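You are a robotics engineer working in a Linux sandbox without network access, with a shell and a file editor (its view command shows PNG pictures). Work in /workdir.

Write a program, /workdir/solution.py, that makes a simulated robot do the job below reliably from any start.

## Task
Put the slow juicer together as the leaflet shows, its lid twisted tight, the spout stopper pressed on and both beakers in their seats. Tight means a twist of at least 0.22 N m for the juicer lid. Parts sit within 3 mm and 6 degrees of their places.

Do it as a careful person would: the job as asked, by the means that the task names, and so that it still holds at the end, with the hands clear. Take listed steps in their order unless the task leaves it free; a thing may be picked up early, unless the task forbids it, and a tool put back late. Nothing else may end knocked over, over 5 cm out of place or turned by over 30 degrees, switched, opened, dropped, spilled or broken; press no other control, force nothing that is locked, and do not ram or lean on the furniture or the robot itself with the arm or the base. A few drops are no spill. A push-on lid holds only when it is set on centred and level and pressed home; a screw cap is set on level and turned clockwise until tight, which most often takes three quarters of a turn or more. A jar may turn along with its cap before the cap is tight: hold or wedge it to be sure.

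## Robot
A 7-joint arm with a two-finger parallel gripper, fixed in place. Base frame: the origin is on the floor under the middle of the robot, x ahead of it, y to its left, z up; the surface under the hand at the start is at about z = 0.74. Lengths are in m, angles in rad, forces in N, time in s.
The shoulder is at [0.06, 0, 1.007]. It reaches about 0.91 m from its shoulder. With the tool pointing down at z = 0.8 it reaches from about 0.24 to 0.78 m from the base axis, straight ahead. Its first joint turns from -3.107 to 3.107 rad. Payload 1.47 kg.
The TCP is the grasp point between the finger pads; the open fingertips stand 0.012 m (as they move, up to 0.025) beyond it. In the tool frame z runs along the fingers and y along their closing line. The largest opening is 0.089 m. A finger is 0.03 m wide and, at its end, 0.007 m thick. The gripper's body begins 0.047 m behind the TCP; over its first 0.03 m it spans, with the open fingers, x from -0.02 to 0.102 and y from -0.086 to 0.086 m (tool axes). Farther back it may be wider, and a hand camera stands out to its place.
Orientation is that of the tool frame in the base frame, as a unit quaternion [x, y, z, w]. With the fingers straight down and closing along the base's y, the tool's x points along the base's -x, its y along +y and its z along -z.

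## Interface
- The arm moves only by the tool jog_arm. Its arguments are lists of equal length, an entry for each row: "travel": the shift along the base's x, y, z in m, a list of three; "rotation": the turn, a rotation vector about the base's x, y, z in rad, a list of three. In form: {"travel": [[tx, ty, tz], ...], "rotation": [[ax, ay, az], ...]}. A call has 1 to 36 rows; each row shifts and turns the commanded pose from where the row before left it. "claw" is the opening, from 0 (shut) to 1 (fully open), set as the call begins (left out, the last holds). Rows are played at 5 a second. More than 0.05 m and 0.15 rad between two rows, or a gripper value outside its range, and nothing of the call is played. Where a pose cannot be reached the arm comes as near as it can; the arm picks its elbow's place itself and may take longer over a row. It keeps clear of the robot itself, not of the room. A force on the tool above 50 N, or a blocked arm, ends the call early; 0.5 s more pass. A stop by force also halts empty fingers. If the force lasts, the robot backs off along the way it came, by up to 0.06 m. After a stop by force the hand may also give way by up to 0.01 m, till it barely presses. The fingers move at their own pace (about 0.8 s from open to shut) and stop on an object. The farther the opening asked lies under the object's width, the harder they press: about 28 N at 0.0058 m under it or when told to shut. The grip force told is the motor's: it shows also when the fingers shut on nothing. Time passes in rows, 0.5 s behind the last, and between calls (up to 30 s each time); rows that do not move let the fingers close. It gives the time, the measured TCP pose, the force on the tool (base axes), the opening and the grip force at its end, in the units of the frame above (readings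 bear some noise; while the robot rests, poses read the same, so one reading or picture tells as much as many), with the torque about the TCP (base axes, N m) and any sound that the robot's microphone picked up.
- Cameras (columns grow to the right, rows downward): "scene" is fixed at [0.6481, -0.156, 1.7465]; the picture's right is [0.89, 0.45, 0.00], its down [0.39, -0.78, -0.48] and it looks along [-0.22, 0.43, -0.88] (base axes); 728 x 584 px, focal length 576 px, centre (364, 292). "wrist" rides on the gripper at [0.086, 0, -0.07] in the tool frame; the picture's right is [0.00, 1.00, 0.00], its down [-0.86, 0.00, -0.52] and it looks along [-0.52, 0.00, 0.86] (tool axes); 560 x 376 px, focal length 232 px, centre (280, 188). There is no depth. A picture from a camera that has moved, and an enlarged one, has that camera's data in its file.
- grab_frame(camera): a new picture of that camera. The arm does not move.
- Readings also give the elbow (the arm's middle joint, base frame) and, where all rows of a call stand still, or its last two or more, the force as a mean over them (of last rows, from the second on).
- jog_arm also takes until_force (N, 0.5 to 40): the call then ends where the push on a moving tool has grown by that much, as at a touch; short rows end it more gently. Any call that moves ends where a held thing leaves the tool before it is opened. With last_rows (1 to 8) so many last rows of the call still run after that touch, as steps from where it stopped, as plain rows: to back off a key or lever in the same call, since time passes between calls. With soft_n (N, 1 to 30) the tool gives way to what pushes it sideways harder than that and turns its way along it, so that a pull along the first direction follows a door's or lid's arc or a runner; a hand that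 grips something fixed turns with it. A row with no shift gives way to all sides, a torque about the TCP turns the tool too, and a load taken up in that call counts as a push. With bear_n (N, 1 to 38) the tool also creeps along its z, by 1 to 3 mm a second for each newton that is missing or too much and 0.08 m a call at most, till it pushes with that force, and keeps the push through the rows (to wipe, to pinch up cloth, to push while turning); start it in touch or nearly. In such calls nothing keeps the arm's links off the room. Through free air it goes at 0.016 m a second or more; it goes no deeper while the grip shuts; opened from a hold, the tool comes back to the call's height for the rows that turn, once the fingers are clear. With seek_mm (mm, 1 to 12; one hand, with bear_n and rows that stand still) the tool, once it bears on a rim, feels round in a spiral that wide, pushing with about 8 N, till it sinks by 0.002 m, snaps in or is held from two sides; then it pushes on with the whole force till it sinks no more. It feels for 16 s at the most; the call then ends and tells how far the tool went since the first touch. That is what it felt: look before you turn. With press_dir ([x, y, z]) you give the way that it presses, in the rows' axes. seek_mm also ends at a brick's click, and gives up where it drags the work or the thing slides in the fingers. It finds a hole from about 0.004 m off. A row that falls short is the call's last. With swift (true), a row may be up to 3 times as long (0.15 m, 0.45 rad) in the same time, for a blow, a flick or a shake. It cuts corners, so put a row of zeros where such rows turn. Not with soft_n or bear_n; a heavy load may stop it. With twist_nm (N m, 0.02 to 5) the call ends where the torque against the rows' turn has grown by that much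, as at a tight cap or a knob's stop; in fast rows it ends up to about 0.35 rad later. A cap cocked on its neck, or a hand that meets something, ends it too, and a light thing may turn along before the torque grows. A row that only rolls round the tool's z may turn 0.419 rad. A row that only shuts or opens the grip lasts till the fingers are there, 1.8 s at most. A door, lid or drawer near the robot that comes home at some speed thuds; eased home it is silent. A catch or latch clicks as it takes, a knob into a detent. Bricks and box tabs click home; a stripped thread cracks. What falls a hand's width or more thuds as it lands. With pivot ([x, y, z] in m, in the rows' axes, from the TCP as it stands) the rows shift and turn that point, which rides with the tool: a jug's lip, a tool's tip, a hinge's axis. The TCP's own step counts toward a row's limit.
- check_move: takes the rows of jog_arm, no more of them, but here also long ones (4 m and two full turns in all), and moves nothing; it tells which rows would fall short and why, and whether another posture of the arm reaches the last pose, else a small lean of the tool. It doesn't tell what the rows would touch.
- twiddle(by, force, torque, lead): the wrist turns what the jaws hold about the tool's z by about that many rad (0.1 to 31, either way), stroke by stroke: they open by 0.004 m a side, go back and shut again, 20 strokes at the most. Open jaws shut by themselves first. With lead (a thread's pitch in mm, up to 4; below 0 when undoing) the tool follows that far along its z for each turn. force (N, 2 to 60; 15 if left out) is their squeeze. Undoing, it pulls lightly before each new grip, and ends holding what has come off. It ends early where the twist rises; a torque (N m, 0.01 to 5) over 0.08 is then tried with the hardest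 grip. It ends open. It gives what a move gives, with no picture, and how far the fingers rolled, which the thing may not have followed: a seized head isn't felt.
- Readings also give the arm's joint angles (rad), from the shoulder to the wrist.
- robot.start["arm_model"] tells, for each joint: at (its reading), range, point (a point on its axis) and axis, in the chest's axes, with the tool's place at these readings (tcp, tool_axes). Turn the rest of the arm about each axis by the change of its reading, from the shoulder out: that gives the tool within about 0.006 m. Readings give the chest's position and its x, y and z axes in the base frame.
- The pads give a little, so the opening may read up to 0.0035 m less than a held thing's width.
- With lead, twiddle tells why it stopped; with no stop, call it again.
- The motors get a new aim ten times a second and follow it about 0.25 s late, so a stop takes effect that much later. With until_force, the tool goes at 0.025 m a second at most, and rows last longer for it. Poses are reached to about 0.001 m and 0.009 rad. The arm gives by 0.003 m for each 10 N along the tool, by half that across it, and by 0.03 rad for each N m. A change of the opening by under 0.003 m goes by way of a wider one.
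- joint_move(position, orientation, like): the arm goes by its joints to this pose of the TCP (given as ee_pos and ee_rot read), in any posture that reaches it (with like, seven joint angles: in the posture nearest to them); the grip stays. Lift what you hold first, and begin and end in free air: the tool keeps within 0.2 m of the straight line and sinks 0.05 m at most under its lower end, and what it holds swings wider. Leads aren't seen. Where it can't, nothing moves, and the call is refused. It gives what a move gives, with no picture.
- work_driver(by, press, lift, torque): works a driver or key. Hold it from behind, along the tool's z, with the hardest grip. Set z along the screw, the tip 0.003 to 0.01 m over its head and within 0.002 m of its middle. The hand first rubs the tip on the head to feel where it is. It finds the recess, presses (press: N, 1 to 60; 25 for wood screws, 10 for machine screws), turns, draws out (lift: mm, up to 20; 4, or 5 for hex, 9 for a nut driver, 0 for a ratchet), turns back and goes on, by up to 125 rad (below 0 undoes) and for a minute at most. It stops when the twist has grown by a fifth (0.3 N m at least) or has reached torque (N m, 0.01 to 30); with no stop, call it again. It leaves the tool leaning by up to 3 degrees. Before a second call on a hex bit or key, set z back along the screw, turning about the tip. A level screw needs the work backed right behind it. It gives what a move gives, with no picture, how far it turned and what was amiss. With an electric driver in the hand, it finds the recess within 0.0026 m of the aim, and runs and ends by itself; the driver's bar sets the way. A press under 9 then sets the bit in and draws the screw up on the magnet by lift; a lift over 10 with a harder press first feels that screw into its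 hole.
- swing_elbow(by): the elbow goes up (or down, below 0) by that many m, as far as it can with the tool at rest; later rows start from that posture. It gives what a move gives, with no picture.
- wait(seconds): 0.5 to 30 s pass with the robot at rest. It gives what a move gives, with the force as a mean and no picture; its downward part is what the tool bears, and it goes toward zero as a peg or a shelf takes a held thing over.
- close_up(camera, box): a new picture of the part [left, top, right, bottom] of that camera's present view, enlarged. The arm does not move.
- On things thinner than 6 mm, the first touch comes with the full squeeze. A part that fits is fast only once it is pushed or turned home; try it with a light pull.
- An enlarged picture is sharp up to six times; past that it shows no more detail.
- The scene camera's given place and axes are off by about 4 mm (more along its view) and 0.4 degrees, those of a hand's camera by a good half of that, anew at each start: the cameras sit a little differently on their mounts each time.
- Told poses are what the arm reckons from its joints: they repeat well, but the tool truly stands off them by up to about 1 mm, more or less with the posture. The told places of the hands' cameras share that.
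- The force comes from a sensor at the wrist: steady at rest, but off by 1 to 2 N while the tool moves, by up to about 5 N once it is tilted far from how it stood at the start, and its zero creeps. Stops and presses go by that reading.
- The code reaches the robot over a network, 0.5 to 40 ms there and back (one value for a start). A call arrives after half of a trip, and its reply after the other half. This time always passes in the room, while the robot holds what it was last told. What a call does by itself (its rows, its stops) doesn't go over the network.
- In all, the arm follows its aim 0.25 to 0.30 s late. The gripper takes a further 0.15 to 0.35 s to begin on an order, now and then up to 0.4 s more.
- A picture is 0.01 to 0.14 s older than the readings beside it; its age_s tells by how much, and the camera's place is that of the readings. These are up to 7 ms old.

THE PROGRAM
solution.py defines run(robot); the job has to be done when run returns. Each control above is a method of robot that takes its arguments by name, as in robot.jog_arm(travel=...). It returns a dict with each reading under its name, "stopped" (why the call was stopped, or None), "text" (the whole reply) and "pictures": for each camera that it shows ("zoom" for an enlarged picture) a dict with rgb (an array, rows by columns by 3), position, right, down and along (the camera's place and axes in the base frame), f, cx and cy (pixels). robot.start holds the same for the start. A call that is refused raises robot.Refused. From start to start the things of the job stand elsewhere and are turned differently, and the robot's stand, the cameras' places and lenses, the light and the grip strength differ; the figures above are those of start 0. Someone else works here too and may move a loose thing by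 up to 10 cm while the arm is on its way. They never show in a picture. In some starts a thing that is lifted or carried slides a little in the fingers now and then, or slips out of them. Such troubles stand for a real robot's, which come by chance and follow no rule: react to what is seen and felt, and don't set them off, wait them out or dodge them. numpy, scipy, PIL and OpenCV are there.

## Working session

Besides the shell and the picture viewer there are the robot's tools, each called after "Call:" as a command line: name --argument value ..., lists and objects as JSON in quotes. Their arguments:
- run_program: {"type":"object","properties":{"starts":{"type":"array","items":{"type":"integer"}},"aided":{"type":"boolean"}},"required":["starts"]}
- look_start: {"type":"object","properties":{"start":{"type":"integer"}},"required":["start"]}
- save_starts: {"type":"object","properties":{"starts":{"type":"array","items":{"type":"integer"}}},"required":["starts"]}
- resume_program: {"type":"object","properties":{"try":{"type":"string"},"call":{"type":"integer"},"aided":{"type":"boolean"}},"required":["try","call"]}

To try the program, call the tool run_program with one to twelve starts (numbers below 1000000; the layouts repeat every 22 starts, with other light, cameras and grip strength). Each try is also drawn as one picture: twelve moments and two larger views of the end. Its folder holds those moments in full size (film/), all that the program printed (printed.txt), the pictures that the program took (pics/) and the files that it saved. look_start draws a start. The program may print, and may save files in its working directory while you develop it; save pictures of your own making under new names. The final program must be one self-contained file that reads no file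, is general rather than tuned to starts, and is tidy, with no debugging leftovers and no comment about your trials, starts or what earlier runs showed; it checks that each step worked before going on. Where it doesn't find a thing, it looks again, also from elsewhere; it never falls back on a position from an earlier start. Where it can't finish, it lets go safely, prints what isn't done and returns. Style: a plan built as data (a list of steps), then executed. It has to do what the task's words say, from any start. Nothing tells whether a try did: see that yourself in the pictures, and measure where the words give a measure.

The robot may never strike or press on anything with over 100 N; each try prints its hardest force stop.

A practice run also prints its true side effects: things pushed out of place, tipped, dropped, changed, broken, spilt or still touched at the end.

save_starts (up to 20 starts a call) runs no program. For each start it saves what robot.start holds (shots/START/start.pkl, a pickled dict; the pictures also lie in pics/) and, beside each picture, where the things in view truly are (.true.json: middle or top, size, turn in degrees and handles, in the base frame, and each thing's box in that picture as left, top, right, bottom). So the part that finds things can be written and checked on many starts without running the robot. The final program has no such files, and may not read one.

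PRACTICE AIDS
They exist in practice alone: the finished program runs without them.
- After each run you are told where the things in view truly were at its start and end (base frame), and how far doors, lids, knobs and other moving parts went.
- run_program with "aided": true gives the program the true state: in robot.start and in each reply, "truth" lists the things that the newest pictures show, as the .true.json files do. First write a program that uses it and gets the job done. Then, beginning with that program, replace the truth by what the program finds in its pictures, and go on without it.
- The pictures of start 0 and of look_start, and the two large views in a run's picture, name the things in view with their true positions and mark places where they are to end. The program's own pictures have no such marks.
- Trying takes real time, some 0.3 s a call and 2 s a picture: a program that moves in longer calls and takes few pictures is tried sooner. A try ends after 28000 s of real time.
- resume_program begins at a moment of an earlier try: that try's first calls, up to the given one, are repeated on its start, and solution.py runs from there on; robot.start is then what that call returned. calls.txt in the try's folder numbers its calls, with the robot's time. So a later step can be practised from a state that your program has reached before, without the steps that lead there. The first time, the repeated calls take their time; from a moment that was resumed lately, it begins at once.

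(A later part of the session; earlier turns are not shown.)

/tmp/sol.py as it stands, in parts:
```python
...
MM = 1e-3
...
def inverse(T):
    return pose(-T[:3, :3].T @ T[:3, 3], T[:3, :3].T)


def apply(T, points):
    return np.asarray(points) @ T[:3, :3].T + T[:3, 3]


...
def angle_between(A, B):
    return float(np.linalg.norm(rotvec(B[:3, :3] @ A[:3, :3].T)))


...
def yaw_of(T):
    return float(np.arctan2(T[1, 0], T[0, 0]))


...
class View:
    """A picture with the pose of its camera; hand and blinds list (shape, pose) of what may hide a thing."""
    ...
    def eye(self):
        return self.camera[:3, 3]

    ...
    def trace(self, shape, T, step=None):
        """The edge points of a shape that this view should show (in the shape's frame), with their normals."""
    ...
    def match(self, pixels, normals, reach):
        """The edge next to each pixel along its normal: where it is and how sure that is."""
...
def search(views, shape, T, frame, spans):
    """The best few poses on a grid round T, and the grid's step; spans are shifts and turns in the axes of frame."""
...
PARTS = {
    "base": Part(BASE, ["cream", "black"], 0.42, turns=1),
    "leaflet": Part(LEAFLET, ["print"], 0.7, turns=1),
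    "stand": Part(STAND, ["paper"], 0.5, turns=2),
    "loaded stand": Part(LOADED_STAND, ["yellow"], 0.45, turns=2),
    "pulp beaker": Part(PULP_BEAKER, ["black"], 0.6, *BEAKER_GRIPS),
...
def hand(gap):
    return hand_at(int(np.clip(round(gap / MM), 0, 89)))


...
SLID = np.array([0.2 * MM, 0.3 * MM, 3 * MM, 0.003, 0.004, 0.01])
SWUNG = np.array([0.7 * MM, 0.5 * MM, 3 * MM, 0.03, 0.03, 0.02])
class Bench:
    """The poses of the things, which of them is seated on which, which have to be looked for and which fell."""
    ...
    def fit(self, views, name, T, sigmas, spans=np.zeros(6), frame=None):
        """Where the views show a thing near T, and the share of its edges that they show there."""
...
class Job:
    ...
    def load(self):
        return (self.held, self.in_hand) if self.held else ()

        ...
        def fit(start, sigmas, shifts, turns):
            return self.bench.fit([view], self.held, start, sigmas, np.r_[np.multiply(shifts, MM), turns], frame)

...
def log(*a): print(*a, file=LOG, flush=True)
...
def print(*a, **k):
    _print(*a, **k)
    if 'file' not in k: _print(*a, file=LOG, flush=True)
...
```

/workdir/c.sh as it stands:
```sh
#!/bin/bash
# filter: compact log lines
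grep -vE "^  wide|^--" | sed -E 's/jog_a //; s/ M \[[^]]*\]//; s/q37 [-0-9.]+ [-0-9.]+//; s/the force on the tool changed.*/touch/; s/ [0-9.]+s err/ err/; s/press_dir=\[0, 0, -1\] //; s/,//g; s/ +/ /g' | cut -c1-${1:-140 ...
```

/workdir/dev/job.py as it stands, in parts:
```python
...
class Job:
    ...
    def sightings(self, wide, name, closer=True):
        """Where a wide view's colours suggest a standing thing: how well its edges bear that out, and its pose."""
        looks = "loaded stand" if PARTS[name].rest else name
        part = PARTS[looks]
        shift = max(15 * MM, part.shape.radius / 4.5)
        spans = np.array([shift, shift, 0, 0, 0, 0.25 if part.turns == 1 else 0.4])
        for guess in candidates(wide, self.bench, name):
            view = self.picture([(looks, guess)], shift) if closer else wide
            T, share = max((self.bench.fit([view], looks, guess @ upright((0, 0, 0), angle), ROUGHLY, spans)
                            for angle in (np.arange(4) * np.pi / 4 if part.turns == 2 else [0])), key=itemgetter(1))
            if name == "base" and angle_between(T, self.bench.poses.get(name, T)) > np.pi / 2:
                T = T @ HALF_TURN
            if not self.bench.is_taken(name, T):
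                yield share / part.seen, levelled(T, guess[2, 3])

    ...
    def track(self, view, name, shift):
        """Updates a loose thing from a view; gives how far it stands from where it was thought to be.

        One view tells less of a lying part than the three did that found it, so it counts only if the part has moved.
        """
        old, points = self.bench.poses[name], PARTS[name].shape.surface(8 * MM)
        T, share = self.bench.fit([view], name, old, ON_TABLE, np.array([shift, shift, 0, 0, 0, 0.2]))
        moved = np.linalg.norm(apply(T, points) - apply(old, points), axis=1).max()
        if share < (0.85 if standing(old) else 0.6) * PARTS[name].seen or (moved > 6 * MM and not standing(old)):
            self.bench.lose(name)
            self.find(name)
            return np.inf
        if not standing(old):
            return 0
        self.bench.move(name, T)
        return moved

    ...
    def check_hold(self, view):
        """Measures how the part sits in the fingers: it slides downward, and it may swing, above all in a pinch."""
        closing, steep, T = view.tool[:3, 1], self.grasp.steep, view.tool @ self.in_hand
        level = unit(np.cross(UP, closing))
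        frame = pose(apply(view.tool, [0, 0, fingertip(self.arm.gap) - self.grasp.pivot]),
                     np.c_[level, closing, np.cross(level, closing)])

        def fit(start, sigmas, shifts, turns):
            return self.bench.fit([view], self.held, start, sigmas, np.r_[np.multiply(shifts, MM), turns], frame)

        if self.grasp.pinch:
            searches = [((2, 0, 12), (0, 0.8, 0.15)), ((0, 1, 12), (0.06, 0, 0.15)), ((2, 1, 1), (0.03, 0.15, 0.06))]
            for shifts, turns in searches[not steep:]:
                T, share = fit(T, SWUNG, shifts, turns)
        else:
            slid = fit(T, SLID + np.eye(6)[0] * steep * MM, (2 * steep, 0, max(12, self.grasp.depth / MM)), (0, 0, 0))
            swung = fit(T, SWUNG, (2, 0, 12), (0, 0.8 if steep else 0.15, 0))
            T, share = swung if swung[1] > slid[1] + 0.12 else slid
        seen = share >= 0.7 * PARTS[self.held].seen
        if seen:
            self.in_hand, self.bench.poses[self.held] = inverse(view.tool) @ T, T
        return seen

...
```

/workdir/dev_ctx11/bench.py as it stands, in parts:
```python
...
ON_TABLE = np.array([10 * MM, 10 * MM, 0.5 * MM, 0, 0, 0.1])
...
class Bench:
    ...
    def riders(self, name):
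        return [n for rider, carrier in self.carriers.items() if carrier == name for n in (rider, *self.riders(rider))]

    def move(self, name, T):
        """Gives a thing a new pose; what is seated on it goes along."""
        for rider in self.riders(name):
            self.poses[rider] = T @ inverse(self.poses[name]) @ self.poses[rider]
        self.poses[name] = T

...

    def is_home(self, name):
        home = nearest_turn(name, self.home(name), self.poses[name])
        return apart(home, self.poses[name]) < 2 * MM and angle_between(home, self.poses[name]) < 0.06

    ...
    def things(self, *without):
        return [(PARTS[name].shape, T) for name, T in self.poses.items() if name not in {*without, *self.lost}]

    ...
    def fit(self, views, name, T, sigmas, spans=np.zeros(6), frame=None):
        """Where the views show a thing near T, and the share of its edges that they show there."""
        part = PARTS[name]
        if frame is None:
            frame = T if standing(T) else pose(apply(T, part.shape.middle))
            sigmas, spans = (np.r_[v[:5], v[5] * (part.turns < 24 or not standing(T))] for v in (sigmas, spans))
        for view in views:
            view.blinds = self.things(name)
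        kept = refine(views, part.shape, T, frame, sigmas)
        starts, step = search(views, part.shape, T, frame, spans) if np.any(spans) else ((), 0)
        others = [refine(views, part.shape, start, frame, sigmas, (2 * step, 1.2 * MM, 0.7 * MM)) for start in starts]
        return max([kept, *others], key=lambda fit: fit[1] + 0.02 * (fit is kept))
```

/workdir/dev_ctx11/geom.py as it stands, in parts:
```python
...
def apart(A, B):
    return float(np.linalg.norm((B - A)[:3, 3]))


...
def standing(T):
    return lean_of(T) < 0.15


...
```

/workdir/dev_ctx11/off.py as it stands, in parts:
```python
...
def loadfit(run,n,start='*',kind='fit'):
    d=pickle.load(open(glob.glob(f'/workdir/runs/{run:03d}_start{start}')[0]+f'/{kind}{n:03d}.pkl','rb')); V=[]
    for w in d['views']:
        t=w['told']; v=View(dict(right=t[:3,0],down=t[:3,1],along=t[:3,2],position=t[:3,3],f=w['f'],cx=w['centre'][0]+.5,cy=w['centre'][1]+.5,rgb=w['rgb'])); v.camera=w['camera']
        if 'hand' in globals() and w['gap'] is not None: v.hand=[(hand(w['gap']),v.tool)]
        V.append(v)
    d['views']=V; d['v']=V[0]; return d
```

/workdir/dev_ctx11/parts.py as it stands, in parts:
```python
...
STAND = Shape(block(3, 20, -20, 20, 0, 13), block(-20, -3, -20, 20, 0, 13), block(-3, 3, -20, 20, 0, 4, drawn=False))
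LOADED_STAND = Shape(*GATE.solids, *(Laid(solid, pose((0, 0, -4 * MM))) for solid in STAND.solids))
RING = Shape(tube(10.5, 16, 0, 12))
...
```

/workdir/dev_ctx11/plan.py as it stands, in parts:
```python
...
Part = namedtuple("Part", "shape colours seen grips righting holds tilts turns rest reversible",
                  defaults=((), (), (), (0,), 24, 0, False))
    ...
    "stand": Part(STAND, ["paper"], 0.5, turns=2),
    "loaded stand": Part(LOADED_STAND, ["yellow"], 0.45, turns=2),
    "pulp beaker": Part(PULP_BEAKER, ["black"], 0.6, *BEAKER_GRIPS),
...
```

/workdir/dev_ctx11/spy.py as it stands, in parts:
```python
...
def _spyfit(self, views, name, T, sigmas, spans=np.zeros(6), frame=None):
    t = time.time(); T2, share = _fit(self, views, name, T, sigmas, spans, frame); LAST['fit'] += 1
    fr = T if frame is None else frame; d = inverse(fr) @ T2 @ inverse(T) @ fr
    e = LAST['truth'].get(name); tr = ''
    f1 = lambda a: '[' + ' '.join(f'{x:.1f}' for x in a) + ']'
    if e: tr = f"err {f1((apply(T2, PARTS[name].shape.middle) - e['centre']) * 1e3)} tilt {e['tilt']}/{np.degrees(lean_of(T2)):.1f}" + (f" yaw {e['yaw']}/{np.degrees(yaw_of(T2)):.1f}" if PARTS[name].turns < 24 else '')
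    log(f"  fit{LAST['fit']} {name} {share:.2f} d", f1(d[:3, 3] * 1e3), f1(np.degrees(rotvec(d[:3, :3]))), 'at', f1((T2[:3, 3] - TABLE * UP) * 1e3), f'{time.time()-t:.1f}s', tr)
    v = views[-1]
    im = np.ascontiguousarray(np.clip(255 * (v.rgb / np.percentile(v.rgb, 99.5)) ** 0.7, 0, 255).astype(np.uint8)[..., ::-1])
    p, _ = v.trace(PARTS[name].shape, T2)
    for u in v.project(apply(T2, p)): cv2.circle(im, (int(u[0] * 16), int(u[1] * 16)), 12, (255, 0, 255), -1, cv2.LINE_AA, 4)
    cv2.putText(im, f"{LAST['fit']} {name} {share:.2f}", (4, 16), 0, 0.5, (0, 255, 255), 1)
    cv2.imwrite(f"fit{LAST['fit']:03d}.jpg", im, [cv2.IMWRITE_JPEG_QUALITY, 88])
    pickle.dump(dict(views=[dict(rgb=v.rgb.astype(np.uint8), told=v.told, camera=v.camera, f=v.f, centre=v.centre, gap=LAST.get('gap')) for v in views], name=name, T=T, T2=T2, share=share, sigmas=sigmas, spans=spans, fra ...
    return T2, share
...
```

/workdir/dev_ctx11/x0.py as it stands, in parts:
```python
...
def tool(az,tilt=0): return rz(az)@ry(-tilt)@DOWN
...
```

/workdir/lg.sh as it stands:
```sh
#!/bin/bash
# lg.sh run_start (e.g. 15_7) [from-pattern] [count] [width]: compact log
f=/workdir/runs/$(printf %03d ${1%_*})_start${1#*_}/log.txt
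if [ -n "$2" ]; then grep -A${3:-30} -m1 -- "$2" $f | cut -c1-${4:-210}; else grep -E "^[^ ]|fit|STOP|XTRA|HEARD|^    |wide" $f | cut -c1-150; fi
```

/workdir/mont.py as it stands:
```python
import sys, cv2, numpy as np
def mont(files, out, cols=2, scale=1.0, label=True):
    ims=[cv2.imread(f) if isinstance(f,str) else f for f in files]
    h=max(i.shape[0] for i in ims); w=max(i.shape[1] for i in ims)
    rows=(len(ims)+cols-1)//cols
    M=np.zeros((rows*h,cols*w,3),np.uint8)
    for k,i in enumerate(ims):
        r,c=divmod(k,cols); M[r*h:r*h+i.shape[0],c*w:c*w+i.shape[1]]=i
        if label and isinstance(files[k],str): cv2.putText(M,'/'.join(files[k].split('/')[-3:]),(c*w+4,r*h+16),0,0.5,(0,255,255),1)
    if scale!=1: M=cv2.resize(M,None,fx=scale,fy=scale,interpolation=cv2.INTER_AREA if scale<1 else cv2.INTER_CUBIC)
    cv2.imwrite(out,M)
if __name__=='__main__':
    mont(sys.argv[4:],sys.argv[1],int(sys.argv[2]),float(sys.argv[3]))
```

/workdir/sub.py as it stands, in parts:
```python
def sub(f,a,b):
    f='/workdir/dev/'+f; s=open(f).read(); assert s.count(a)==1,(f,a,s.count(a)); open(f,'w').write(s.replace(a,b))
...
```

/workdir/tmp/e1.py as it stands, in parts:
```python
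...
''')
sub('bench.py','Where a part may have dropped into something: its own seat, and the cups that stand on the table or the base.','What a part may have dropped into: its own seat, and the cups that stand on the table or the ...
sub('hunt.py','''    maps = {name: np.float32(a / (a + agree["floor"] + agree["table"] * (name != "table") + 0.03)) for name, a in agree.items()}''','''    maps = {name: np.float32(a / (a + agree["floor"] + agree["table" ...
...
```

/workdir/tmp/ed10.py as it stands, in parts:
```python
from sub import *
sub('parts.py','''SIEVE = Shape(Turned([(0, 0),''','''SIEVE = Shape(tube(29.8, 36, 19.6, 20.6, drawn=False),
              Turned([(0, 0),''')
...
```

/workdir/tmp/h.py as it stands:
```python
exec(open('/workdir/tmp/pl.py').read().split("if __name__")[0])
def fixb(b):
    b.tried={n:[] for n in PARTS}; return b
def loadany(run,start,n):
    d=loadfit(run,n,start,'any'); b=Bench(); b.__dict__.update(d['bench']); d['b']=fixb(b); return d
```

```bash
cd /workdir; cat > tmp/au.py <<'E'
import glob,re
for f in sorted(glob.glob('runs/0[23][0-9]_start*/log.txt')):
    s=open(f).read(); m=re.search(r'== 13 set in auger.*?(== 14|real)',s,re.S)
    if not m or int(f[5:8])<25: continue
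    L=re.findall(r'lowered (\S+)',m[0]); e=re.findall(r'fit\d+ auger (\S+) d .*? err \[(.*?)\]',m[0])
    print(f[5:17],L,[x[1] for x in e[-3:-1]] if len(L)>0 else '')
E
python tmp/au.py | cut -c1-170
```

```text
025_start54/ ['-1.15'] ['-0.1 0.9 -1.4', '-0.3 1.0 -1.4']
025_start56/ ['1.02'] ['1.3 -0.4 1.5', '1.3 -0.4 1.5']
025_start57/ ['-0.67'] ['0.6 0.5 -0.1', '0.9 0.5 -0.0']
025_start58/ ['-0.26'] ['1.4 1.0 -0.7', '0.1 -0.5 -12.5']
025_start59/ ['-0.45'] ['-1.1 1.0 -0.1', '5.1 6.1 4.1']
025_start60/ ['-0.44'] ['0.6 0.9 -0.8', '0.5 1.0 -0.9']
025_start61/ ['2.02', '2.49', '2.51'] ['0.6 1.4 2.8', '0.4 1.4 2.7']
026_start61/ ['-1.41'] ['-0.0 0.4 -1.0', '-1.8 -4.0 -3.5']
026_start62/ ['-1.26'] ['6.7 4.0 4.4', '1.8 -2.6 3.6']
026_start63/ ['0.41'] ['-0.4 -0.5 0.2', '1.7 1.0 -0.1']
026_start66/ ['-1.07'] ['-0.5 0.1 -1.3', '-0.5 0.6 -0.4']
026_start67/ ['0.06'] ['0.9 2.8 -0.9', '0.9 2.8 -0.9']
026_start68/ ['1.51'] ['-0.1 0.7 2.0', '0.0 1.0 2.2']
031_start20/ ['-9.69', '0.53'] ['0.2 -0.5 0.6', '-6.4 -6.2 -6.6']
031_start73/ ['21.22', '20.66', '20.31', '0.16'] ['1.8 1.8 0.4', '3.0 6.6 4.9']
031_start77/ ['2.6'] ['0.7 0.6 2.1', '1.3 1.0 3.3']
031_start85/ ['2.18', '1.6'] ['1.6 0.1 1.5', '1.7 0.2 1.7']
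035_start100 ['1.62'] ['0.5 -0.4 1.5', '0.6 -0.1 1.7']
035_start97/ ['0.71'] ['1.4 1.1 0.4', '1.3 1.2 0.4']
035_start98/ ['-0.7'] ['0.2 0.4 -0.8', '0.3 0.6 -0.6']
035_start99/ ['2.64', '2.05'] ['1.2 -0.6 1.5', '2.1 0.0 3.0']
```

```bash
cd /workdir; cat > tmp/cg2.py <<'E'
exec(open('/workdir/tmp/h.py').read())
def ld(f,gap):
    j=json.load(open(f+'.json')); j['rgb']=cv2.imread(f+'.png')[...,::-1]; v=View(j); v.hand=[(hand(gap),v.tool)]; return v
for r,ns in (('034_start100',(336,341,348,351,358,362,366,372,375,379,383,388,401,405,412,415,421,425,429,433,440,443,447,451,456,469,473,480,483,489)),('034_start97',(317,321,328,331,336,339,342,346,349,356))):
  for n in ns:
    v=ld(f'runs/{r}/pics/{n}_zoom',0.0177); print(n,(v.tool[:3,3]*1e3).round(1),'lean',np.degrees(np.arccos(-v.tool[2,2])).round(1),'yaw',np.degrees(yaw_of(v.tool)).round())
E
python tmp/cg2.py;  ./lg.sh 31_73 "== 13" 60 | ./c.sh 150 | grep -E "fit|lowered|seated|STOP|bear" | head -30
```

```text
336 [688.8   7.1 889.6] lean 0.2 yaw 0.0
341 [692.4   7.  863.4] lean 0.2 yaw 0.0
348 [ 375.6  428.8 1060.4] lean 0.6 yaw 60.0
351 [ 374.5  428.7 1050.4] lean 0.4 yaw 60.0
358 [375.  429.9 993.7] lean 9.0 yaw 60.0
362 [375.  429.9 993.2] lean 8.9 yaw 60.0
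366 [374.8 430.  993. ] lean 9.0 yaw 60.0
372 [ 374.   427.9 1062.5] lean 10.5 yaw 30.0
375 [ 374.2  428.8 1043.4] lean 10.5 yaw 30.0
379 [373.3 425.6 992.9] lean 10.4 yaw 30.0
383 [373.4 425.3 992.1] lean 10.3 yaw 30.0
388 [373.  425.2 991.8] lean 10.3 yaw 30.0
401 [567.  215.  889.3] lean 0.4 yaw 30.0
405 [559.5 211.8 863.1] lean 0.4 yaw 30.0
412 [ 374.5  426.3 1061.5] lean 0.1 yaw 45.0
415 [ 374.3  426.4 1040.1] lean 0.4 yaw 45.0
421 [372.7 426.8 997.4] lean 0.1 yaw 45.0
425 [ 372.3  426.6 1012.3] lean 0.1 yaw 148.0
429 [ 372.8  428.8 1009.6] lean 7.4 yaw 15.0
433 [372.  427.1 999.4] lean 6.9 yaw 15.0
440 [ 371.8  423.8 1063.4] lean 8.1 yaw 75.0
443 [ 370.8  419.3 1038.8] lean 14.1 yaw 75.0
447 [370.2 419.4 986.8] lean 9.2 yaw 75.0
451 [370.8 420.  971.3] lean 9.2 yaw 75.0
456 [370.4 420.  971.3] lean 9.2 yaw 75.0
469 [567.4 214.2 889.5] lean 0.3 yaw 0.0
473 [566.8 212.8 863. ] lean 0.3 yaw 0.0
480 [ 372.5  426.5 1060.9] lean 0.2 yaw 75.0
483 [ 373.   426.8 1040.2] lean 0.2 yaw 75.0
489 [372.7 426.8 996.5] lean 0.3 yaw 75.0
317 [538.4  -1.1 888.8] lean 0.3 yaw 0.0
321 [541.8  -1.4 863.5] lean 0.3 yaw -0.0
328 [ 485.8  332.4 1060.9] lean 0.2 yaw 44.0
331 [ 486.3  333.5 1041.4] lean 0.2 yaw 45.0
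336 [486.4 334.2 970.2] lean 0.2 yaw 45.0
339 [486.1 334.1 973.3] lean 0.2 yaw 45.0
342 [486.3 334.1 973.6] lean 0.2 yaw 44.0
346 [ 486.6  333.5 1075.2] lean 0.4 yaw 14.0
349 [ 485.8  333.8 1043.2] lean 2.3 yaw 14.0
356 [484.4 333.6 997.3] lean 2.3 yaw 14.0
 fit121 auger 0.77 d [1.8 -1.3 -0.0] [0.0 0.0 0.0] at [489.1 178.3 -0.0] err [0.1 1.3 0.1] tilt 0/0.0
 fit122 auger 0.79 d [0.2 -0.2 0.0] [0.0 0.0 0.0] at [489.3 178.3 -0.0] err [0.3 1.3 0.1] tilt 0/0.0
 fit124 auger 0.58 d [-0.1 -1.6 -0.1] [-0.6 -0.0 0.1] at [523.2 174.1 24.8] err [-0.4 0.3 1.2] tilt 81/84.0
 fit125 auger 0.78 d [-0.1 -1.4 -0.4] [-0.9 -0.0 0.1] at [523.2 174.4 24.8] err [-0.3 0.8 1.2] tilt 81/84.0
 fit126 auger 0.68 d [-0.1 0.0 -0.2] [-0.0 0.0 -0.0] at [600.5 196.1 69.6] err [1.4 -2.8 -0.3] tilt 3/0.1
 fit127 auger 0.81 d [-1.1 0.1 -2.8] [-0.3 2.7 -0.0] at [599.5 199.0 72.3] err [1.2 -1.8 2.3] tilt 3/2.6
 #319 t=552.0 n=10 until_force=4 [605.8 187.9 836.8] F [-0.7 -0.1 0.7] gap 17.5 27.6 STOP row 8: touch
 fit129 auger 0.85 d [-0.1 -0.0 0.0] [0.0 -0.0 -0.0] at [599.8 201.4 0.0] err [0.8 0.4 0.1] tilt 0/0.0
 fit130 auger 0.73 d [0.2 -0.0 0.1] [0.0 -0.0 -0.0] at [599.9 201.4 0.1] err [0.9 0.4 0.2] tilt 0/0.0
 fit131 auger 0.48 d [0.0 0.1 0.6] [-0.0 -0.0 0.0] at [477.7 506.1 226.6] err [1.5 1.3 -0.3] tilt 0/0.4
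 fit132 auger 0.61 d [1.1 -0.0 -2.7] [0.2 8.1 -0.0] at [485.9 514.9 230.8] err [5.7 5.8 3.5] tilt 0/8.1
 fit133 base 0.71 d [0.2 0.4 0.0] [-0.0 -0.0 -0.0] at [476.8 506.6 -0.0] err [0.8 1.5 0.5] tilt 0/0.0 yaw -44.0/-44.1
 fit134 auger 0.53 d [0.0 0.0 0.1] [0.0 0.0 0.0] at [477.0 507.1 206.4] err [6.0 6.0 2.5] tilt 8/0.2
 fit135 auger 0.53 d [0.1 0.0 0.0] [0.0 0.1 0.0] at [477.0 507.2 206.5] err [6.1 6.1 2.6] tilt 8/0.2
 fit136 basket 0.62 d [0.4 -0.0 0.4] [-0.0 0.0 0.0] at [477.6 507.1 119.7] err [0.6 1.1 -0.3] tilt 0/0.0
 #356 t=635.6 n=32 until_force=4 [475.5 504.7 988.7] F [-0.1 -0.1 0.0] gap 17.5 27.6 STOP row 24: touch
```

```bash
cd /workdir; cat > tmp/sw.py <<'E'
import glob,re,numpy as np,collections
exec(open('/workdir/tmp/h.py').read())
pat=re.compile(r'  fit(\d+) ([a-z ]+) (\d\.\d+) d \[(.*?)\] \[(.*?)\] at \[(.*?)\] \S+ err \[(.*?)\] tilt (\S+)/(\S+)')
N=collections.Counter(); 
for f in sorted(glob.glob('runs/0[23][0-9]_start*/log.txt')):
    if int(f[5:8])<23: continue
    L=open(f).read().split('\n')
    for a,b in zip(L,L[1:]):
        x,y=pat.match(a),pat.match(b)
        if not(x and y and x[2]==y[2] and x[2] in PARTS): continue
        p=f.replace('log.txt',f'fit{int(x[1]):03d}.pkl')
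        if float(x[6].split()[2])<20 or x[2] in('base','bowl','cage','hopper'): continue
        ex,ey=[np.linalg.norm([float(v) for v in m[7].split()]) for m in (x,y)]
        dx,dy=[abs(float(m[8])-float(m[9])) for m in (x,y)]
        s1,s2=float(x[3]),float(y[3]); N[x[2]]+=1
        if s2>s1+0.12 or (dx>4 and dy<dx-2):
            d=pickle.load(open(p,'rb')) if os.path.exists(p) else None
            if d is not None and (d['frame'] is None or d['sigmas'][4]>0.01): continue
            steep=None if d is None else d['spans'][0]>0
            if not steep: print(f[5:17],x[1],x[2],'steep',steep,'slid',s1,round(s1/PARTS[x[2]].seen,2),'swung',s2,'err',ex.round(1),ey.round(1),'tilt',x[8],x[9],y[9])
print(N)
E
python tmp/sw.py | cut -c1-170 | tail -60
```

```text
025_start56/ 90 gate steep False slid 0.73 1.22 swung 0.91 err 1.5 3.4 tilt 0 0.2 0.3
025_start56/ 116 ring steep False slid 0.49 0.89 swung 0.75 err 1.2 1.9 tilt 0 0.1 0.4
025_start57/ 53 juice beaker steep False slid 0.38 0.9 swung 0.66 err 1.7 1.1 tilt 1 0.1 1.2
025_start57/ 86 gate steep False slid 0.77 1.28 swung 0.99 err 0.7 0.6 tilt 0 0.3 0.5
025_start57/ 95 ring steep False slid 0.58 1.05 swung 0.76 err 2.5 1.1 tilt 0 0.4 0.3
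025_start57/ 123 basket steep False slid 0.58 1.16 swung 0.79 err 2.4 1.9 tilt 0 0.3 0.4
025_start58/ 105 gate steep False slid 0.43 0.72 swung 0.99 err 6.7 1.8 tilt 10 0.2 8.1
025_start58/ 114 ring steep False slid 0.53 0.96 swung 0.72 err 1.1 3.0 tilt 0 0.2 0.6
025_start59/ 99 gate steep False slid 0.59 0.98 swung 0.94 err 1.1 1.0 tilt 8 0.1 7.0
025_start60/ 95 gate steep False slid 0.73 1.22 swung 0.97 err 0.8 0.9 tilt 0 0.1 0.9
025_start60/ 117 ring steep False slid 0.53 0.96 swung 0.66 err 1.5 1.9 tilt 180 0.0 0.3
025_start61/ 55 juice beaker steep False slid 0.25 0.6 swung 0.55 err 1.9 1.0 tilt 2 0.3 1.7
025_start61/ 67 sieve steep False slid 0.44 0.8 swung 0.69 err 3.0 1.1 tilt 0 0.2 0.6
025_start61/ 139 ring steep False slid 0.61 1.11 swung 0.74 err 0.7 2.5 tilt 1 0.4 0.3
026_start61/ 92 gate steep False slid 0.75 1.25 swung 0.99 err 0.4 0.4 tilt 0 0.1 0.9
026_start61/ 101 ring steep False slid 0.51 0.93 swung 0.73 err 0.8 2.1 tilt 0 0.2 0.1
026_start62/ 42 pulp beaker steep False slid 0.46 0.77 swung 0.79 err 2.9 2.2 tilt 1 0.1 1.5
026_start66/ 49 juice beaker steep False slid 0.36 0.86 swung 0.66 err 21.3 0.9 tilt 0 0.1 0.2
026_start66/ 87 gate steep False slid 0.81 1.35 swung 0.99 err 0.2 0.3 tilt 0 0.1 0.8
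026_start67/ 80 stopper steep False slid 0.59 1.07 swung 0.75 err 0.3 2.8 tilt 0 0.2 0.3
026_start67/ 101 ring steep False slid 0.67 1.22 swung 0.81 err 1.0 2.4 tilt 0 0.4 0.5
026_start69/ 60 sieve steep False slid 0.49 0.89 swung 0.7 err 1.3 1.2 tilt 0 0.1 0.5
026_start70/ 49 juice beaker steep False slid 0.44 1.05 swung 0.59 err 3.1 0.7 tilt 1 0.1 0.8
028_start72/ 147 gate steep False slid 0.71 1.18 swung 0.95 err 1.1 0.9 tilt 180 0.4 1.2
028_start73/ 57 sieve steep False slid 0.52 0.95 swung 0.71 err 2.1 1.2 tilt 0 0.2 0.6
028_start73/ 119 gate steep False slid 0.74 1.23 swung 1.0 err 0.8 0.6 tilt 0 0.1 1.1
028_start73/ 124 gate steep False slid 0.74 1.23 swung 1.0 err 0.5 0.5 tilt 0 0.3 0.8
028_start73/ 129 gate steep False slid 0.75 1.25 swung 1.0 err 0.6 0.7 tilt 1 0.3 1.7
028_start73/ 134 gate steep False slid 0.74 1.23 swung 1.0 err 0.7 0.7 tilt 0 0.4 1.5
028_start73/ 144 gate steep False slid 0.74 1.23 swung 1.0 err 0.7 0.7 tilt 0 0.3 1.6
028_start73/ 149 gate steep False slid 0.77 1.28 swung 1.0 err 1.2 1.2 tilt 1 0.2 1.4
028_start73/ 154 gate steep False slid 0.78 1.3 swung 0.99 err 0.9 1.0 tilt 0 0.3 1.4
028_start73/ 160 ring steep False slid 0.68 1.24 swung 0.83 err 1.5 1.4 tilt 0 0.1 0.5
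028_start73/ 192 ring steep False slid 0.7 1.27 swung 0.83 err 0.9 0.9 tilt 1 0.1 1.0
028_start73/ 224 ring steep False slid 0.68 1.24 swung 0.84 err 0.9 1.0 tilt 1 0.3 0.7
028_start74/ 163 ring steep False slid 0.54 0.98 swung 0.72 err 1.2 3.7 tilt 0 0.3 0.1
028_start76/ 114 gate steep False slid 0.74 1.23 swung 1.0 err 1.1 1.2 tilt 0 0.4 1.0
031_start20/ 47 juice beaker steep False slid 0.21 0.5 swung 0.23 err 41.8 35.3 tilt 66 0.8 9.8
031_start20/ 49 juice beaker steep False slid 0.2 0.48 swung 0.21 err 32.8 30.4 tilt 60 0.7 8.4
031_start20/ 51 juice beaker steep False slid 0.17 0.4 swung 0.2 err 41.6 39.5 tilt 71 0.2 4.6
031_start20/ 53 juice beaker steep False slid 0.23 0.55 swung 0.22 err 31.1 32.2 tilt 71 0.1 4.5
031_start73/ 97 ring steep False slid 0.75 1.36 swung 0.9 err 1.7 1.8 tilt 0 0.2 0.4
031_start73/ 131 auger steep False slid 0.48 1.33 swung 0.61 err 2.0 8.9 tilt 0 0.4 8.1
031_start73/ 137 auger steep False slid 0.66 1.83 swung 0.71 err 9.0 11.8 tilt 8 0.1 5.2
031_start77/ 42 pulp beaker steep False slid 0.68 1.13 swung 0.84 err 1.8 1.3 tilt 1 0.2 0.9
031_start77/ 158 pusher steep False slid 0.4 0.8 swung 0.66 err 0.2 0.4 tilt 0 0.1 0.6
031_start85/ 84 stopper steep False slid 0.55 1.0 swung 0.75 err 1.2 2.0 tilt 0 0.5 0.8
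031_start85/ 93 gate steep False slid 0.8 1.33 swung 0.98 err 1.5 1.7 tilt 0 0.4 1.0
031_start85/ 96 gate steep False slid 0.82 1.37 swung 0.96 err 1.3 1.8 tilt 1 0.3 0.2
031_start85/ 137 auger steep False slid 0.61 1.69 swung 0.9 err 2.2 2.6 tilt 0 0.3 0.5
035_start97/ 42 pulp beaker steep False slid 0.58 0.97 swung 0.72 err 1.0 0.9 tilt 0 0.0 0.3
035_start97/ 95 ring steep False slid 0.65 1.18 swung 0.81 err 0.7 2.3 tilt 0 0.1 0.3
035_start97/ 101 ring steep False slid 0.57 1.04 swung 0.87 err 1.8 0.5 tilt 7 0.3 5.4
035_start97/ 103 ring steep False slid 0.83 1.51 swung 0.97 err 0.8 2.9 tilt 8 5.5 9.4
035_start98/ 104 gate steep False slid 0.82 1.37 swung 0.96 err 8.7 8.8 tilt 1 0.2 7.2
035_start98/ 108 gate steep False slid 0.74 1.23 swung 0.98 err 2.1 2.1 tilt 0 7.4 14.7
035_start99/ 89 gate steep False slid 0.68 1.13 swung 0.97 err 0.7 0.9 tilt 0 0.3 0.6
035_start99/ 98 ring steep False slid 0.61 1.11 swung 0.77 err 1.1 3.1 tilt 0 0.2 0.1
035_start99/ 127 auger steep False slid 0.67 1.86 swung 0.8 err 1.9 3.3 tilt 0 0.2 2.0
Counter({'gate': 148, 'ring': 118, 'juice beaker': 99, 'pulp beaker': 96, 'stopper': 95, 'sieve': 89, 'auger': 87, 'basket': 67, 'lid': 47, 'pusher': 43})
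```

```bash
cd /workdir; ./lg.sh 35_98 "== 9" 50 | ./c.sh 160 | sed '/== 10/q'; python mont.py tmp/m.png 3 1 runs/035_start98/fit{102,103,104,105,108,109}.jpg
```

```text
== 9 set in gate call 212 386.2 544
 #213 t=393.1 n=29 claw=0.20 [453.6 329.5 891.5] F [-0.5 0.2 0.3] gap 17.6 0.0 
 fit94 gate 0.66 d [0.4 -0.6 0.0] [0.0 0.0 1.0] at [452.6 332.3 4.0] err [1.6 -0.7 0.0] tilt 0/0.0 yaw -53.0/37.6
 #217 t=398.1 n=4 until_force=8 [453.8 329.9 821.6] F [-0.6 -0.1 0.4] gap 17.6 0.0 
 fit95 gate 0.74 d [0.2 7.5 0.0] [0.0 0.0 -0.4] at [448.1 338.4 4.0] err [-2.9 5.4 0.0] tilt 0/0.0 yaw -53.0/37.1
 #221 t=406.4 n=31 claw=0.20 [445.8 339.6 891.1] F [-0.6 0.2 0.4] gap 17.6 0.1 
 fit96 gate 0.67 d [-0.1 13.2 0.0] [0.0 0.0 -0.8] at [456.1 327.9 4.0] err [5.1 -5.1 0.0] tilt 0/0.0 yaw -53.0/-143.7
 #225 t=411.7 n=4 until_force=8 [453.6 329.9 822.1] F [-0.3 0.0 0.8] gap 17.6 0.0 
 fit97 gate 0.87 d [-0.2 -3.5 0.0] [0.0 0.0 0.4] at [454.3 330.9 4.1] err [3.3 -2.1 0.1] tilt 0/0.0 yaw -53.0/-143.2
 #229 t=413.8 n=1 [451.4 333.0 812.9] F [-0.5 0.3 0.9] gap 17.6 0.0 
 #230 t=415.5 n=6 until_force=5 [451.6 333.7 792.7] F [-0.6 0.3 0.6] gap 17.6 0.0 
 #231 t=416.8 n=1 claw=0.00 [451.6 333.7 792.7] F [-0.8 0.0 0.4] gap 4.4 25.2 
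 #232 t=417.9 n=3 [451.3 333.3 828.8] F [-0.7 0.2 0.5] gap 4.0 25.9 
 #233 t=425.6 n=32 [614.3 436.2 950.7] F [-0.4 -0.1 0.9] gap 4.0 25.5 
 fit98 gate 0.97 d [0.0 -0.0 -5.9] [0.0 0.0 -0.0] at [616.7 438.8 167.7] err [1.8 2.9 7.7] tilt 0/0.5 yaw 59.0/-31.0
 fit99 gate 0.90 d [-0.0 -0.0 -0.2] [0.2 -0.0 -0.0] at [616.7 438.8 162.0] err [1.8 2.9 2.0] tilt 0/0.5 yaw 59.0/-31.0
 fit100 base 0.60 d [-0.0 0.0 0.0] [-0.0 -0.0 0.0] at [541.8 482.6 -0.2] err [0.7 -0.2 0.3] tilt 0/0.1 yaw 150.0/150.0
 #236 t=429.8 n=2 until_force=8 [614.7 435.5 925.1] F [-0.3 0.1 0.4] gap 4.0 25.7 
 fit101 gate 0.88 d [0.0 -0.0 -0.0] [0.0 0.0 -0.0] at [617.5 438.9 142.4] err [2.4 1.9 8.4] tilt 1/0.2 yaw 60.0/-30.4
 fit102 gate 0.88 d [0.0 -0.0 -0.1] [0.1 0.1 -0.1] at [617.4 439.0 142.5] err [2.4 1.9 8.5] tilt 1/0.3 yaw 60.0/-30.4
 fit103 bowl 0.51 d [0.5 0.5 -0.0] [0.0 0.1 -0.6] at [541.9 482.8 115.1] err [1.1 -0.1 0.6] tilt 0/0.1 yaw 149.0/148.8
 #239 t=432.5 n=1 [613.7 434.7 925.3] F [-0.5 1.0 0.9] gap 4.0 25.5 
 #240 t=434.3 n=13 until_force=4 [614.3 435.3 912.5] F [0.9 2.2 -0.3] gap 4.0 25.9 STOP row 6: touch
 lowered 10.53
 fit104 gate 0.82 d [-0.0 -0.1 -0.2] [0.0 -0.0 -0.1] at [616.9 438.6 132.1] err [2.0 2.5 8.1] tilt 1/0.2 yaw 59.0/-31.2
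 fit105 gate 0.96 d [-2.0 -0.1 -0.9] [0.3 -7.3 -0.1] at [614.2 434.2 132.9] err [0.4 0.1 8.8] tilt 1/7.2 yaw 59.0/-31.2
 #243 t=442.6 n=32 bear_n=3 [614.1 435.3 909.7] F [0.7 2.4 2.8] gap 4.0 25.2 
 #244 t=443.7 n=7 until_force=4 [614.2 435.4 909.7] F [0.2 1.2 1.9] gap 4.0 25.5 STOP row 3: touch
 lowered 8.73
 fit106 gate 0.74 d [0.0 0.0 -4.0] [-0.0 -0.0 0.0] at [613.9 434.2 132.0] err [1.2 0.1 12.8] tilt 0/7.4 yaw 59.0/-31.1
 fit107 gate 0.42 d [1.1 0.1 -2.4] [0.1 -7.0 0.1] at [612.9 432.6 131.1] err [1.4 0.4 11.5] tilt 0/14.5 yaw 59.0/-31.2
 #247 t=452.0 n=32 bear_n=3 [614.0 435.4 909.7] F [0.4 2.2 3.6] gap 4.0 25.8 
 #248 t=453.2 n=9 until_force=4 [614.1 435.5 909.7] F [0.3 1.3 2.2] gap 4.0 25.9 STOP row 4: touch
 lowered 12.73
 fit108 gate 0.74 d [0.0 0.0 11.0] [-0.0 0.0 0.0] at [613.8 434.3 120.9] err [1.1 0.2 1.8] tilt 0/7.4 yaw 59.0/-31.1
 fit109 gate 0.98 d [-2.0 0.1 12.1] [-0.4 -7.3 0.1] at [611.7 430.3 120.6] err [0.1 -1.8 1.0] tilt 0/14.7 yaw 59.0/-31.2
 #251 t=455.7 n=1 claw=0.20 [613.8 435.1 909.0] F [-0.5 0.6 0.4] gap 18.0 0.1 
 #252 t=456.9 n=3 [613.4 435.0 938.2] F [-0.1 -0.3 0.1] gap 18.0 0.2 
 fit110 gate 0.75 d [-0.1 0.1 4.6] [-0.1 -0.1 0.6] at [616.1 437.9 123.8] err [2.1 1.0 4.8] tilt 0/0.2 yaw 59.0/-30.7
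 seated [-0.06 0.07 4.55] lean 0.2 share 0.75
 #255 t=462.0 n=17 [583.6 412.9 963.9] F [-0.7 -0.1 0.3] gap 18.0 0.1 
 fit111 gate 0.72 d [-0.2 -0.6 -1.0] [0.4 0.1 0.3] at [615.6 437.5 118.3] err [1.6 0.3 -0.7] tilt 0/0.4 yaw 59.0/-31.0
 seated [-0.22 -0.55 -0.99] lean 0.4 share 0.72
== 10 set in ring call 257 463.0 662
```

View /workdir/tmp/m.png

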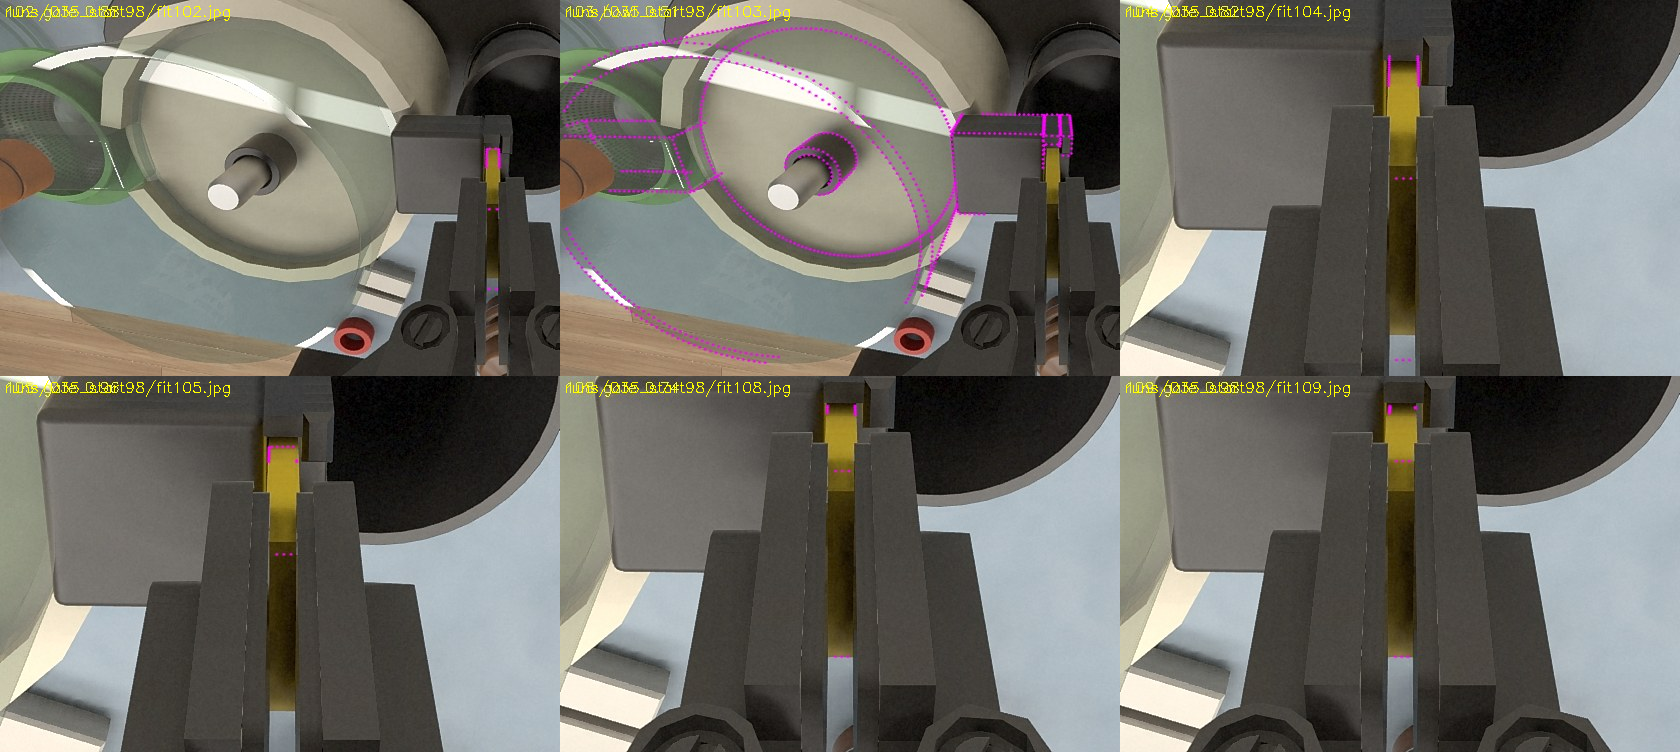

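```bash
cd /workdir; sed -n 1,41p dev/off.py | grep -A14 "def loadfit"; cat > tmp/g2.py <<'E'
exec(open('/workdir/tmp/h.py').read())
import glob
def err(d,T,name): return ((apply(T,PARTS[name].shape.middle)-d['truth'][name]['centre'])*1e3).round(1)
ih=None
for n in (98,101,104,106,108):
    d=loadfit(35,n,98); v=d['views'][0]; b=Bench(); b.poses=d['poses']; b.lost=set(); fr=d['frame']
    T=d['T'] if ih is None else v.tool@ih
    print(n,'start err',err(d,T,'gate'),len(v.trace(PARTS['gate'].shape,T)[0]))
    for sx in (2,4):
        T1,s1=b.fit([v],'gate',T,SLID+np.eye(6)[0]*MM,np.array([sx*MM,0,14*MM,0,0,0]),fr); print('   x',sx,round(s1,2),err(d,T1,'gate'))
        if sx==2: keep=T1
    T2,s2=b.fit([v],'gate',T,SWUNG,np.array([2*MM,0,12*MM,0,.15,0]),fr); print('   swung',round(s2,2),err(d,T2,'gate'),np.degrees(angle_between(T,T2)).round(1))
    ih=inverse(v.tool)@keep
E
python tmp/g2.py
```

```text
def loadfit(run,n,start='*',kind='fit'):
    d=pickle.load(open(glob.glob(f'/workdir/runs/{run:03d}_start{start}')[0]+f'/{kind}{n:03d}.pkl','rb')); V=[]
    for w in d['views']:
        t=w['told']; v=View(dict(right=t[:3,0],down=t[:3,1],along=t[:3,2],position=t[:3,3],f=w['f'],cx=w['centre'][0]+.5,cy=w['centre'][1]+.5,rgb=w['rgb'])); v.camera=w['camera']
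        if 'hand' in globals() and w['gap'] is not None: v.hand=[(hand(w['gap']),v.tool)]
        V.append(v)
    d['views']=V; d['v']=V[0]; return d
98 start err [1.8 2.9 1.8] 34
   x 2 0.97 [2.  3.2 8.1]
   x 4 0.9 [1.8 2.9 2. ]
   swung 0.9 [1.8 2.9 2. ] 0.2
101 start err [2.6 2.1 8.9] 24
   x 2 0.88 [2.5 2.1 8.9]
   x 4 0.88 [2.5 2.1 8.9]
   swung 0.91 [2.5 2.1 9. ] 0.2
104 start err [2.1 2.8 8.4] 53
   x 2 0.91 [ 1.1  1.1 11.5]
   x 4 0.92 [ 0.2 -0.5  7.8]
   swung 0.96 [0.6 0.4 9.6] 7.4
106 start err [ 1.8  1.1 11.6] 36
   x 2 0.62 [ 1.8  1.  12.3]
   x 4 0.62 [ 1.8  1.  12.3]
   swung 0.8 [3.  3.1 4.1] 3.5
108 start err [ 1.7  1.1 12.3] 30
   x 2 0.63 [ 1.6  1.1 13. ]
   x 4 0.63 [ 1.6  1.1 13. ]
   swung 0.53 [ 1.6  1.1 13. ] 0.1
```

```bash
cd /workdir; cat > tmp/g3.py <<'E'
exec(open('/workdir/tmp/h.py').read())
import glob,re
def err(d,T,name): return ((apply(T,PARTS[name].shape.middle)-d['truth'][name]['centre'])*1e3).round(1)
for f in sorted(glob.glob('runs/03[15]_start*/log.txt')+glob.glob('runs/026_start*/log.txt')):
    s=open(f).read(); m=re.search(r'== 9 set in gate.*?claw=0.00',s,re.S)
    if not m: continue
    run=int(f[5:8]); st=f.split('/')[1][9:]; out=[]
    for x in re.finditer(r'fit(\d+) gate (\S+) ',m[0]):
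        d=loadfit(run,int(x[1]),st); v=d['v']; b=Bench(); b.poses={k:p for k,p in d['poses'].items() if k not in('gate','stand')}; b.lost=set()
        if 'gate' not in d['truth']: continue
        T,sh=b.fit([v],'loaded stand',d['T'],d['sigmas'],d['spans'])
        out.append(f"{d['share']:.2f} {err(d,d['T2'],'gate')[:2]} -> {sh:.2f} {err(d,T,'gate')[:2]}")
    print(run,st,' | '.join(out))
E
python tmp/g3.py | cut -c1-220; python mont.py tmp/m.png 4 0.7 runs/035_start98/fit{094,095,096,097}.jpg
```

```text
26 61 1.00 [-0.7  0.6] -> 0.72 [-0.6  0.7] | 0.99 [-0.8  0.4] -> 0.80 [-0.3  0.6]
26 62 1.00 [ 0.4 -3. ] -> 0.77 [ 0.5 -3. ] | 1.00 [ 0.3 -3. ] -> 0.80 [ 0.5 -2.3]
26 63 1.00 [-0.8 -1.8] -> 0.76 [-0.8 -1.7] | 1.00 [-0.8 -1.7] -> 0.85 [-0.5 -1.3]
26 66 1.00 [-0.3  0. ] -> 0.78 [-0.2  0.5] | 1.00 [-0.2 -0.1] -> 0.80 [-0.1  0.6]
26 67 1.00 [-0.4  0.3] -> 0.82 [-0.3  0.4] | 0.99 [-0.6  0.2] -> 0.80 [-0.2  0.5]
26 68 1.00 [0.1 0.2] -> 0.77 [0.1 0.2] | 1.00 [0.1 0.4] -> 0.82 [0.2 1. ]
26 69 1.00 [ 0.5 -0.4] -> 0.74 [ 0.5 -0.3] | 0.99 [ 0.4 -0.4] -> 0.72 [ 0.5 -0.2]
31 20 1.00 [-0.8 -0.7] -> 0.79 [-0.7 -0.8] | 0.99 [-1.3 -0.7] -> 0.80 [-0.7 -0.6]
31 73 1.00 [1.1 0.5] -> 0.79 [1.2 0.7] | 1.00 [0.6 0.4] -> 0.74 [0.8 0.8]
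31 77 1.00 [-0.1  0.2] -> 0.77 [0.1 0.3] | 0.99 [-0.   0.2] -> 0.80 [0.5 0.5]
31 85 1.00 [ 1.  -1.1] -> 0.81 [ 1.2 -0.9] | 0.99 [ 0.9 -1.2] -> 0.79 [ 1.3 -0.7]
35 100 1.00 [-0.1 -1.1] -> 0.78 [ 0.  -0.9] | 0.99 [-0.2 -1.1] -> 0.81 [ 0.2 -0.7]
35 97 1.00 [-0.4 -0.7] -> 0.77 [-0.3 -0.5] | 1.00 [-0.5 -0.9] -> 0.80 [-0.1 -0.3]
35 98 0.66 [ 1.6 -0.7] -> 0.57 [ 1.2 -0.2] | 0.74 [-2.9  5.4] -> 0.67 [ 1.7 -0.5] | 0.67 [ 5.1 -5.1] -> 0.58 [ 1.6 -0.2] | 0.87 [ 3.3 -2.1] -> 0.56 [ 3.4 -2.2]
35 99 1.00 [ 0.2 -1.1] -> 0.78 [ 0.4 -1. ] | 0.99 [ 0.1 -1. ] -> 0.70 [ 0.4 -0.8]
```

View /workdir/tmp/m.png

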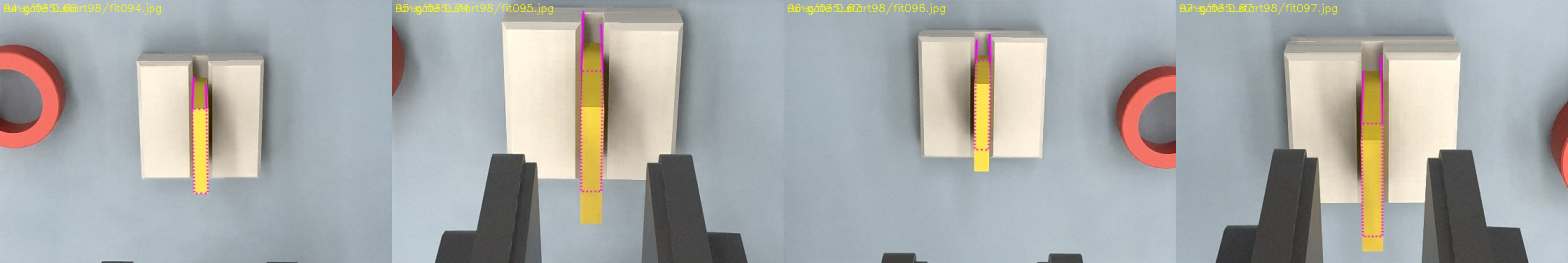

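```bash
cd /workdir; grep -n "loaded stand\|LOADED" dev/*.py tmp/sv.py | cut -c1-150; cat > tmp/e.py <<'E'
from sub import *
sub('plan.py','"loaded stand": Part(LOADED_STAND,','"gate in stand": Part(GATE_IN_STAND,')
sub('parts.py','LOADED_STAND = ','GATE_IN_STAND = ')
sub('job.py','looks = "loaded stand" if PARTS[name].rest else name','looks = f"{name} in stand" if PARTS[name].rest else name')
sub('job.py','''        T, share = self.bench.fit([view], name, old, ON_TABLE, np.array([shift, shift, 0, 0, 0, 0.2]))
''','''        looks = f"{name} in stand" if self.bench.is_in_stand(name) else name
        T, share = self.bench.fit([view], looks, old, ON_TABLE, np.array([shift, shift, 0, 0, 0, 0.2]))
''')
sub('job.py','''(0.85 if standing(old) else 0.6) * PARTS[name].seen''','''(0.85 if standing(old) else 0.6) * PARTS[looks].seen''')
sub('job.py','''            T, share = swung if swung[1] > slid[1] + 0.12 else slid
''','''            doubt = 0.12 if steep else 0.12 + angle_between(T, swung[0])
            T, share = swung if swung[1] > slid[1] + doubt else slid
''')
sub('bench.py','''        """Gives a thing a new pose; what is seated on it goes along."""
        for rider in self.riders(name):
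''','''        """Gives a thing a new pose; what is seated on it goes along, and so does a stand that it has not left."""
        for rider in ["stand"] if self.is_in_stand(name) else self.riders(name):
''')
sub('bench.py','''    def is_home(self, name):
''','''    def is_in_stand(self, name):
        return (name not in self.lost and "stand" in self.poses
                and apart(self.poses[name], self.poses["stand"]) < (PARTS[name].rest + 0.1) * MM)

    def is_home(self, name):
''')
sub('bench.py','view.blinds = self.things(name)','view.blinds = self.things(*name.split(" in "))')
E
PYTHONPATH=. python tmp/e.py; grep -n "def apart" -A3 dev/geom.py; grep -n "bench.move\|self.move" dev/*.py; sed -i "s/e = LAST\['truth'\].get(name); tr = ''\$/e = LAST['truth'].get(name.split(' in ')[0]); tr = ''/" dev/spy.py; grep -n "split(' in ')" dev/spy.py | cut -c1-100; ./build.sh dev - 13
```

```text
dev/job.py:69:        looks = "loaded stand" if PARTS[name].rest else name
dev/parts.py:43:LOADED_STAND = Shape(*GATE.solids, *(Laid(solid, pose((0, 0, -4 * MM))) for solid in STAND.solids))
dev/plan.py:27:    "loaded stand": Part(LOADED_STAND, ["yellow"], 0.45, turns=2),
49:def apart(A, B):
50-    return float(np.linalg.norm((B - A)[:3, 3]))
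51-
52-
dev/bench.py:37:        self.move(name, T)
dev/job.py:156:        self.bench.move(name, T)
dev/job.py:269:                self.move_aside(name, rise)
dev/job.py:327:                self.bench.move(step.carrier, T)
dev/job.py:405:            self.bench.move(name, T)
dev/job.py:427:        self.bench.move(name, T)
31:    e = LAST['truth'].get(name.split(' in ')[0]); tr = ''
56:    LAST['fit'] += 1; e = LAST['truth'].get(name.split(' in ')[0]); tr = ''
2147 /workdir/solution.py
```

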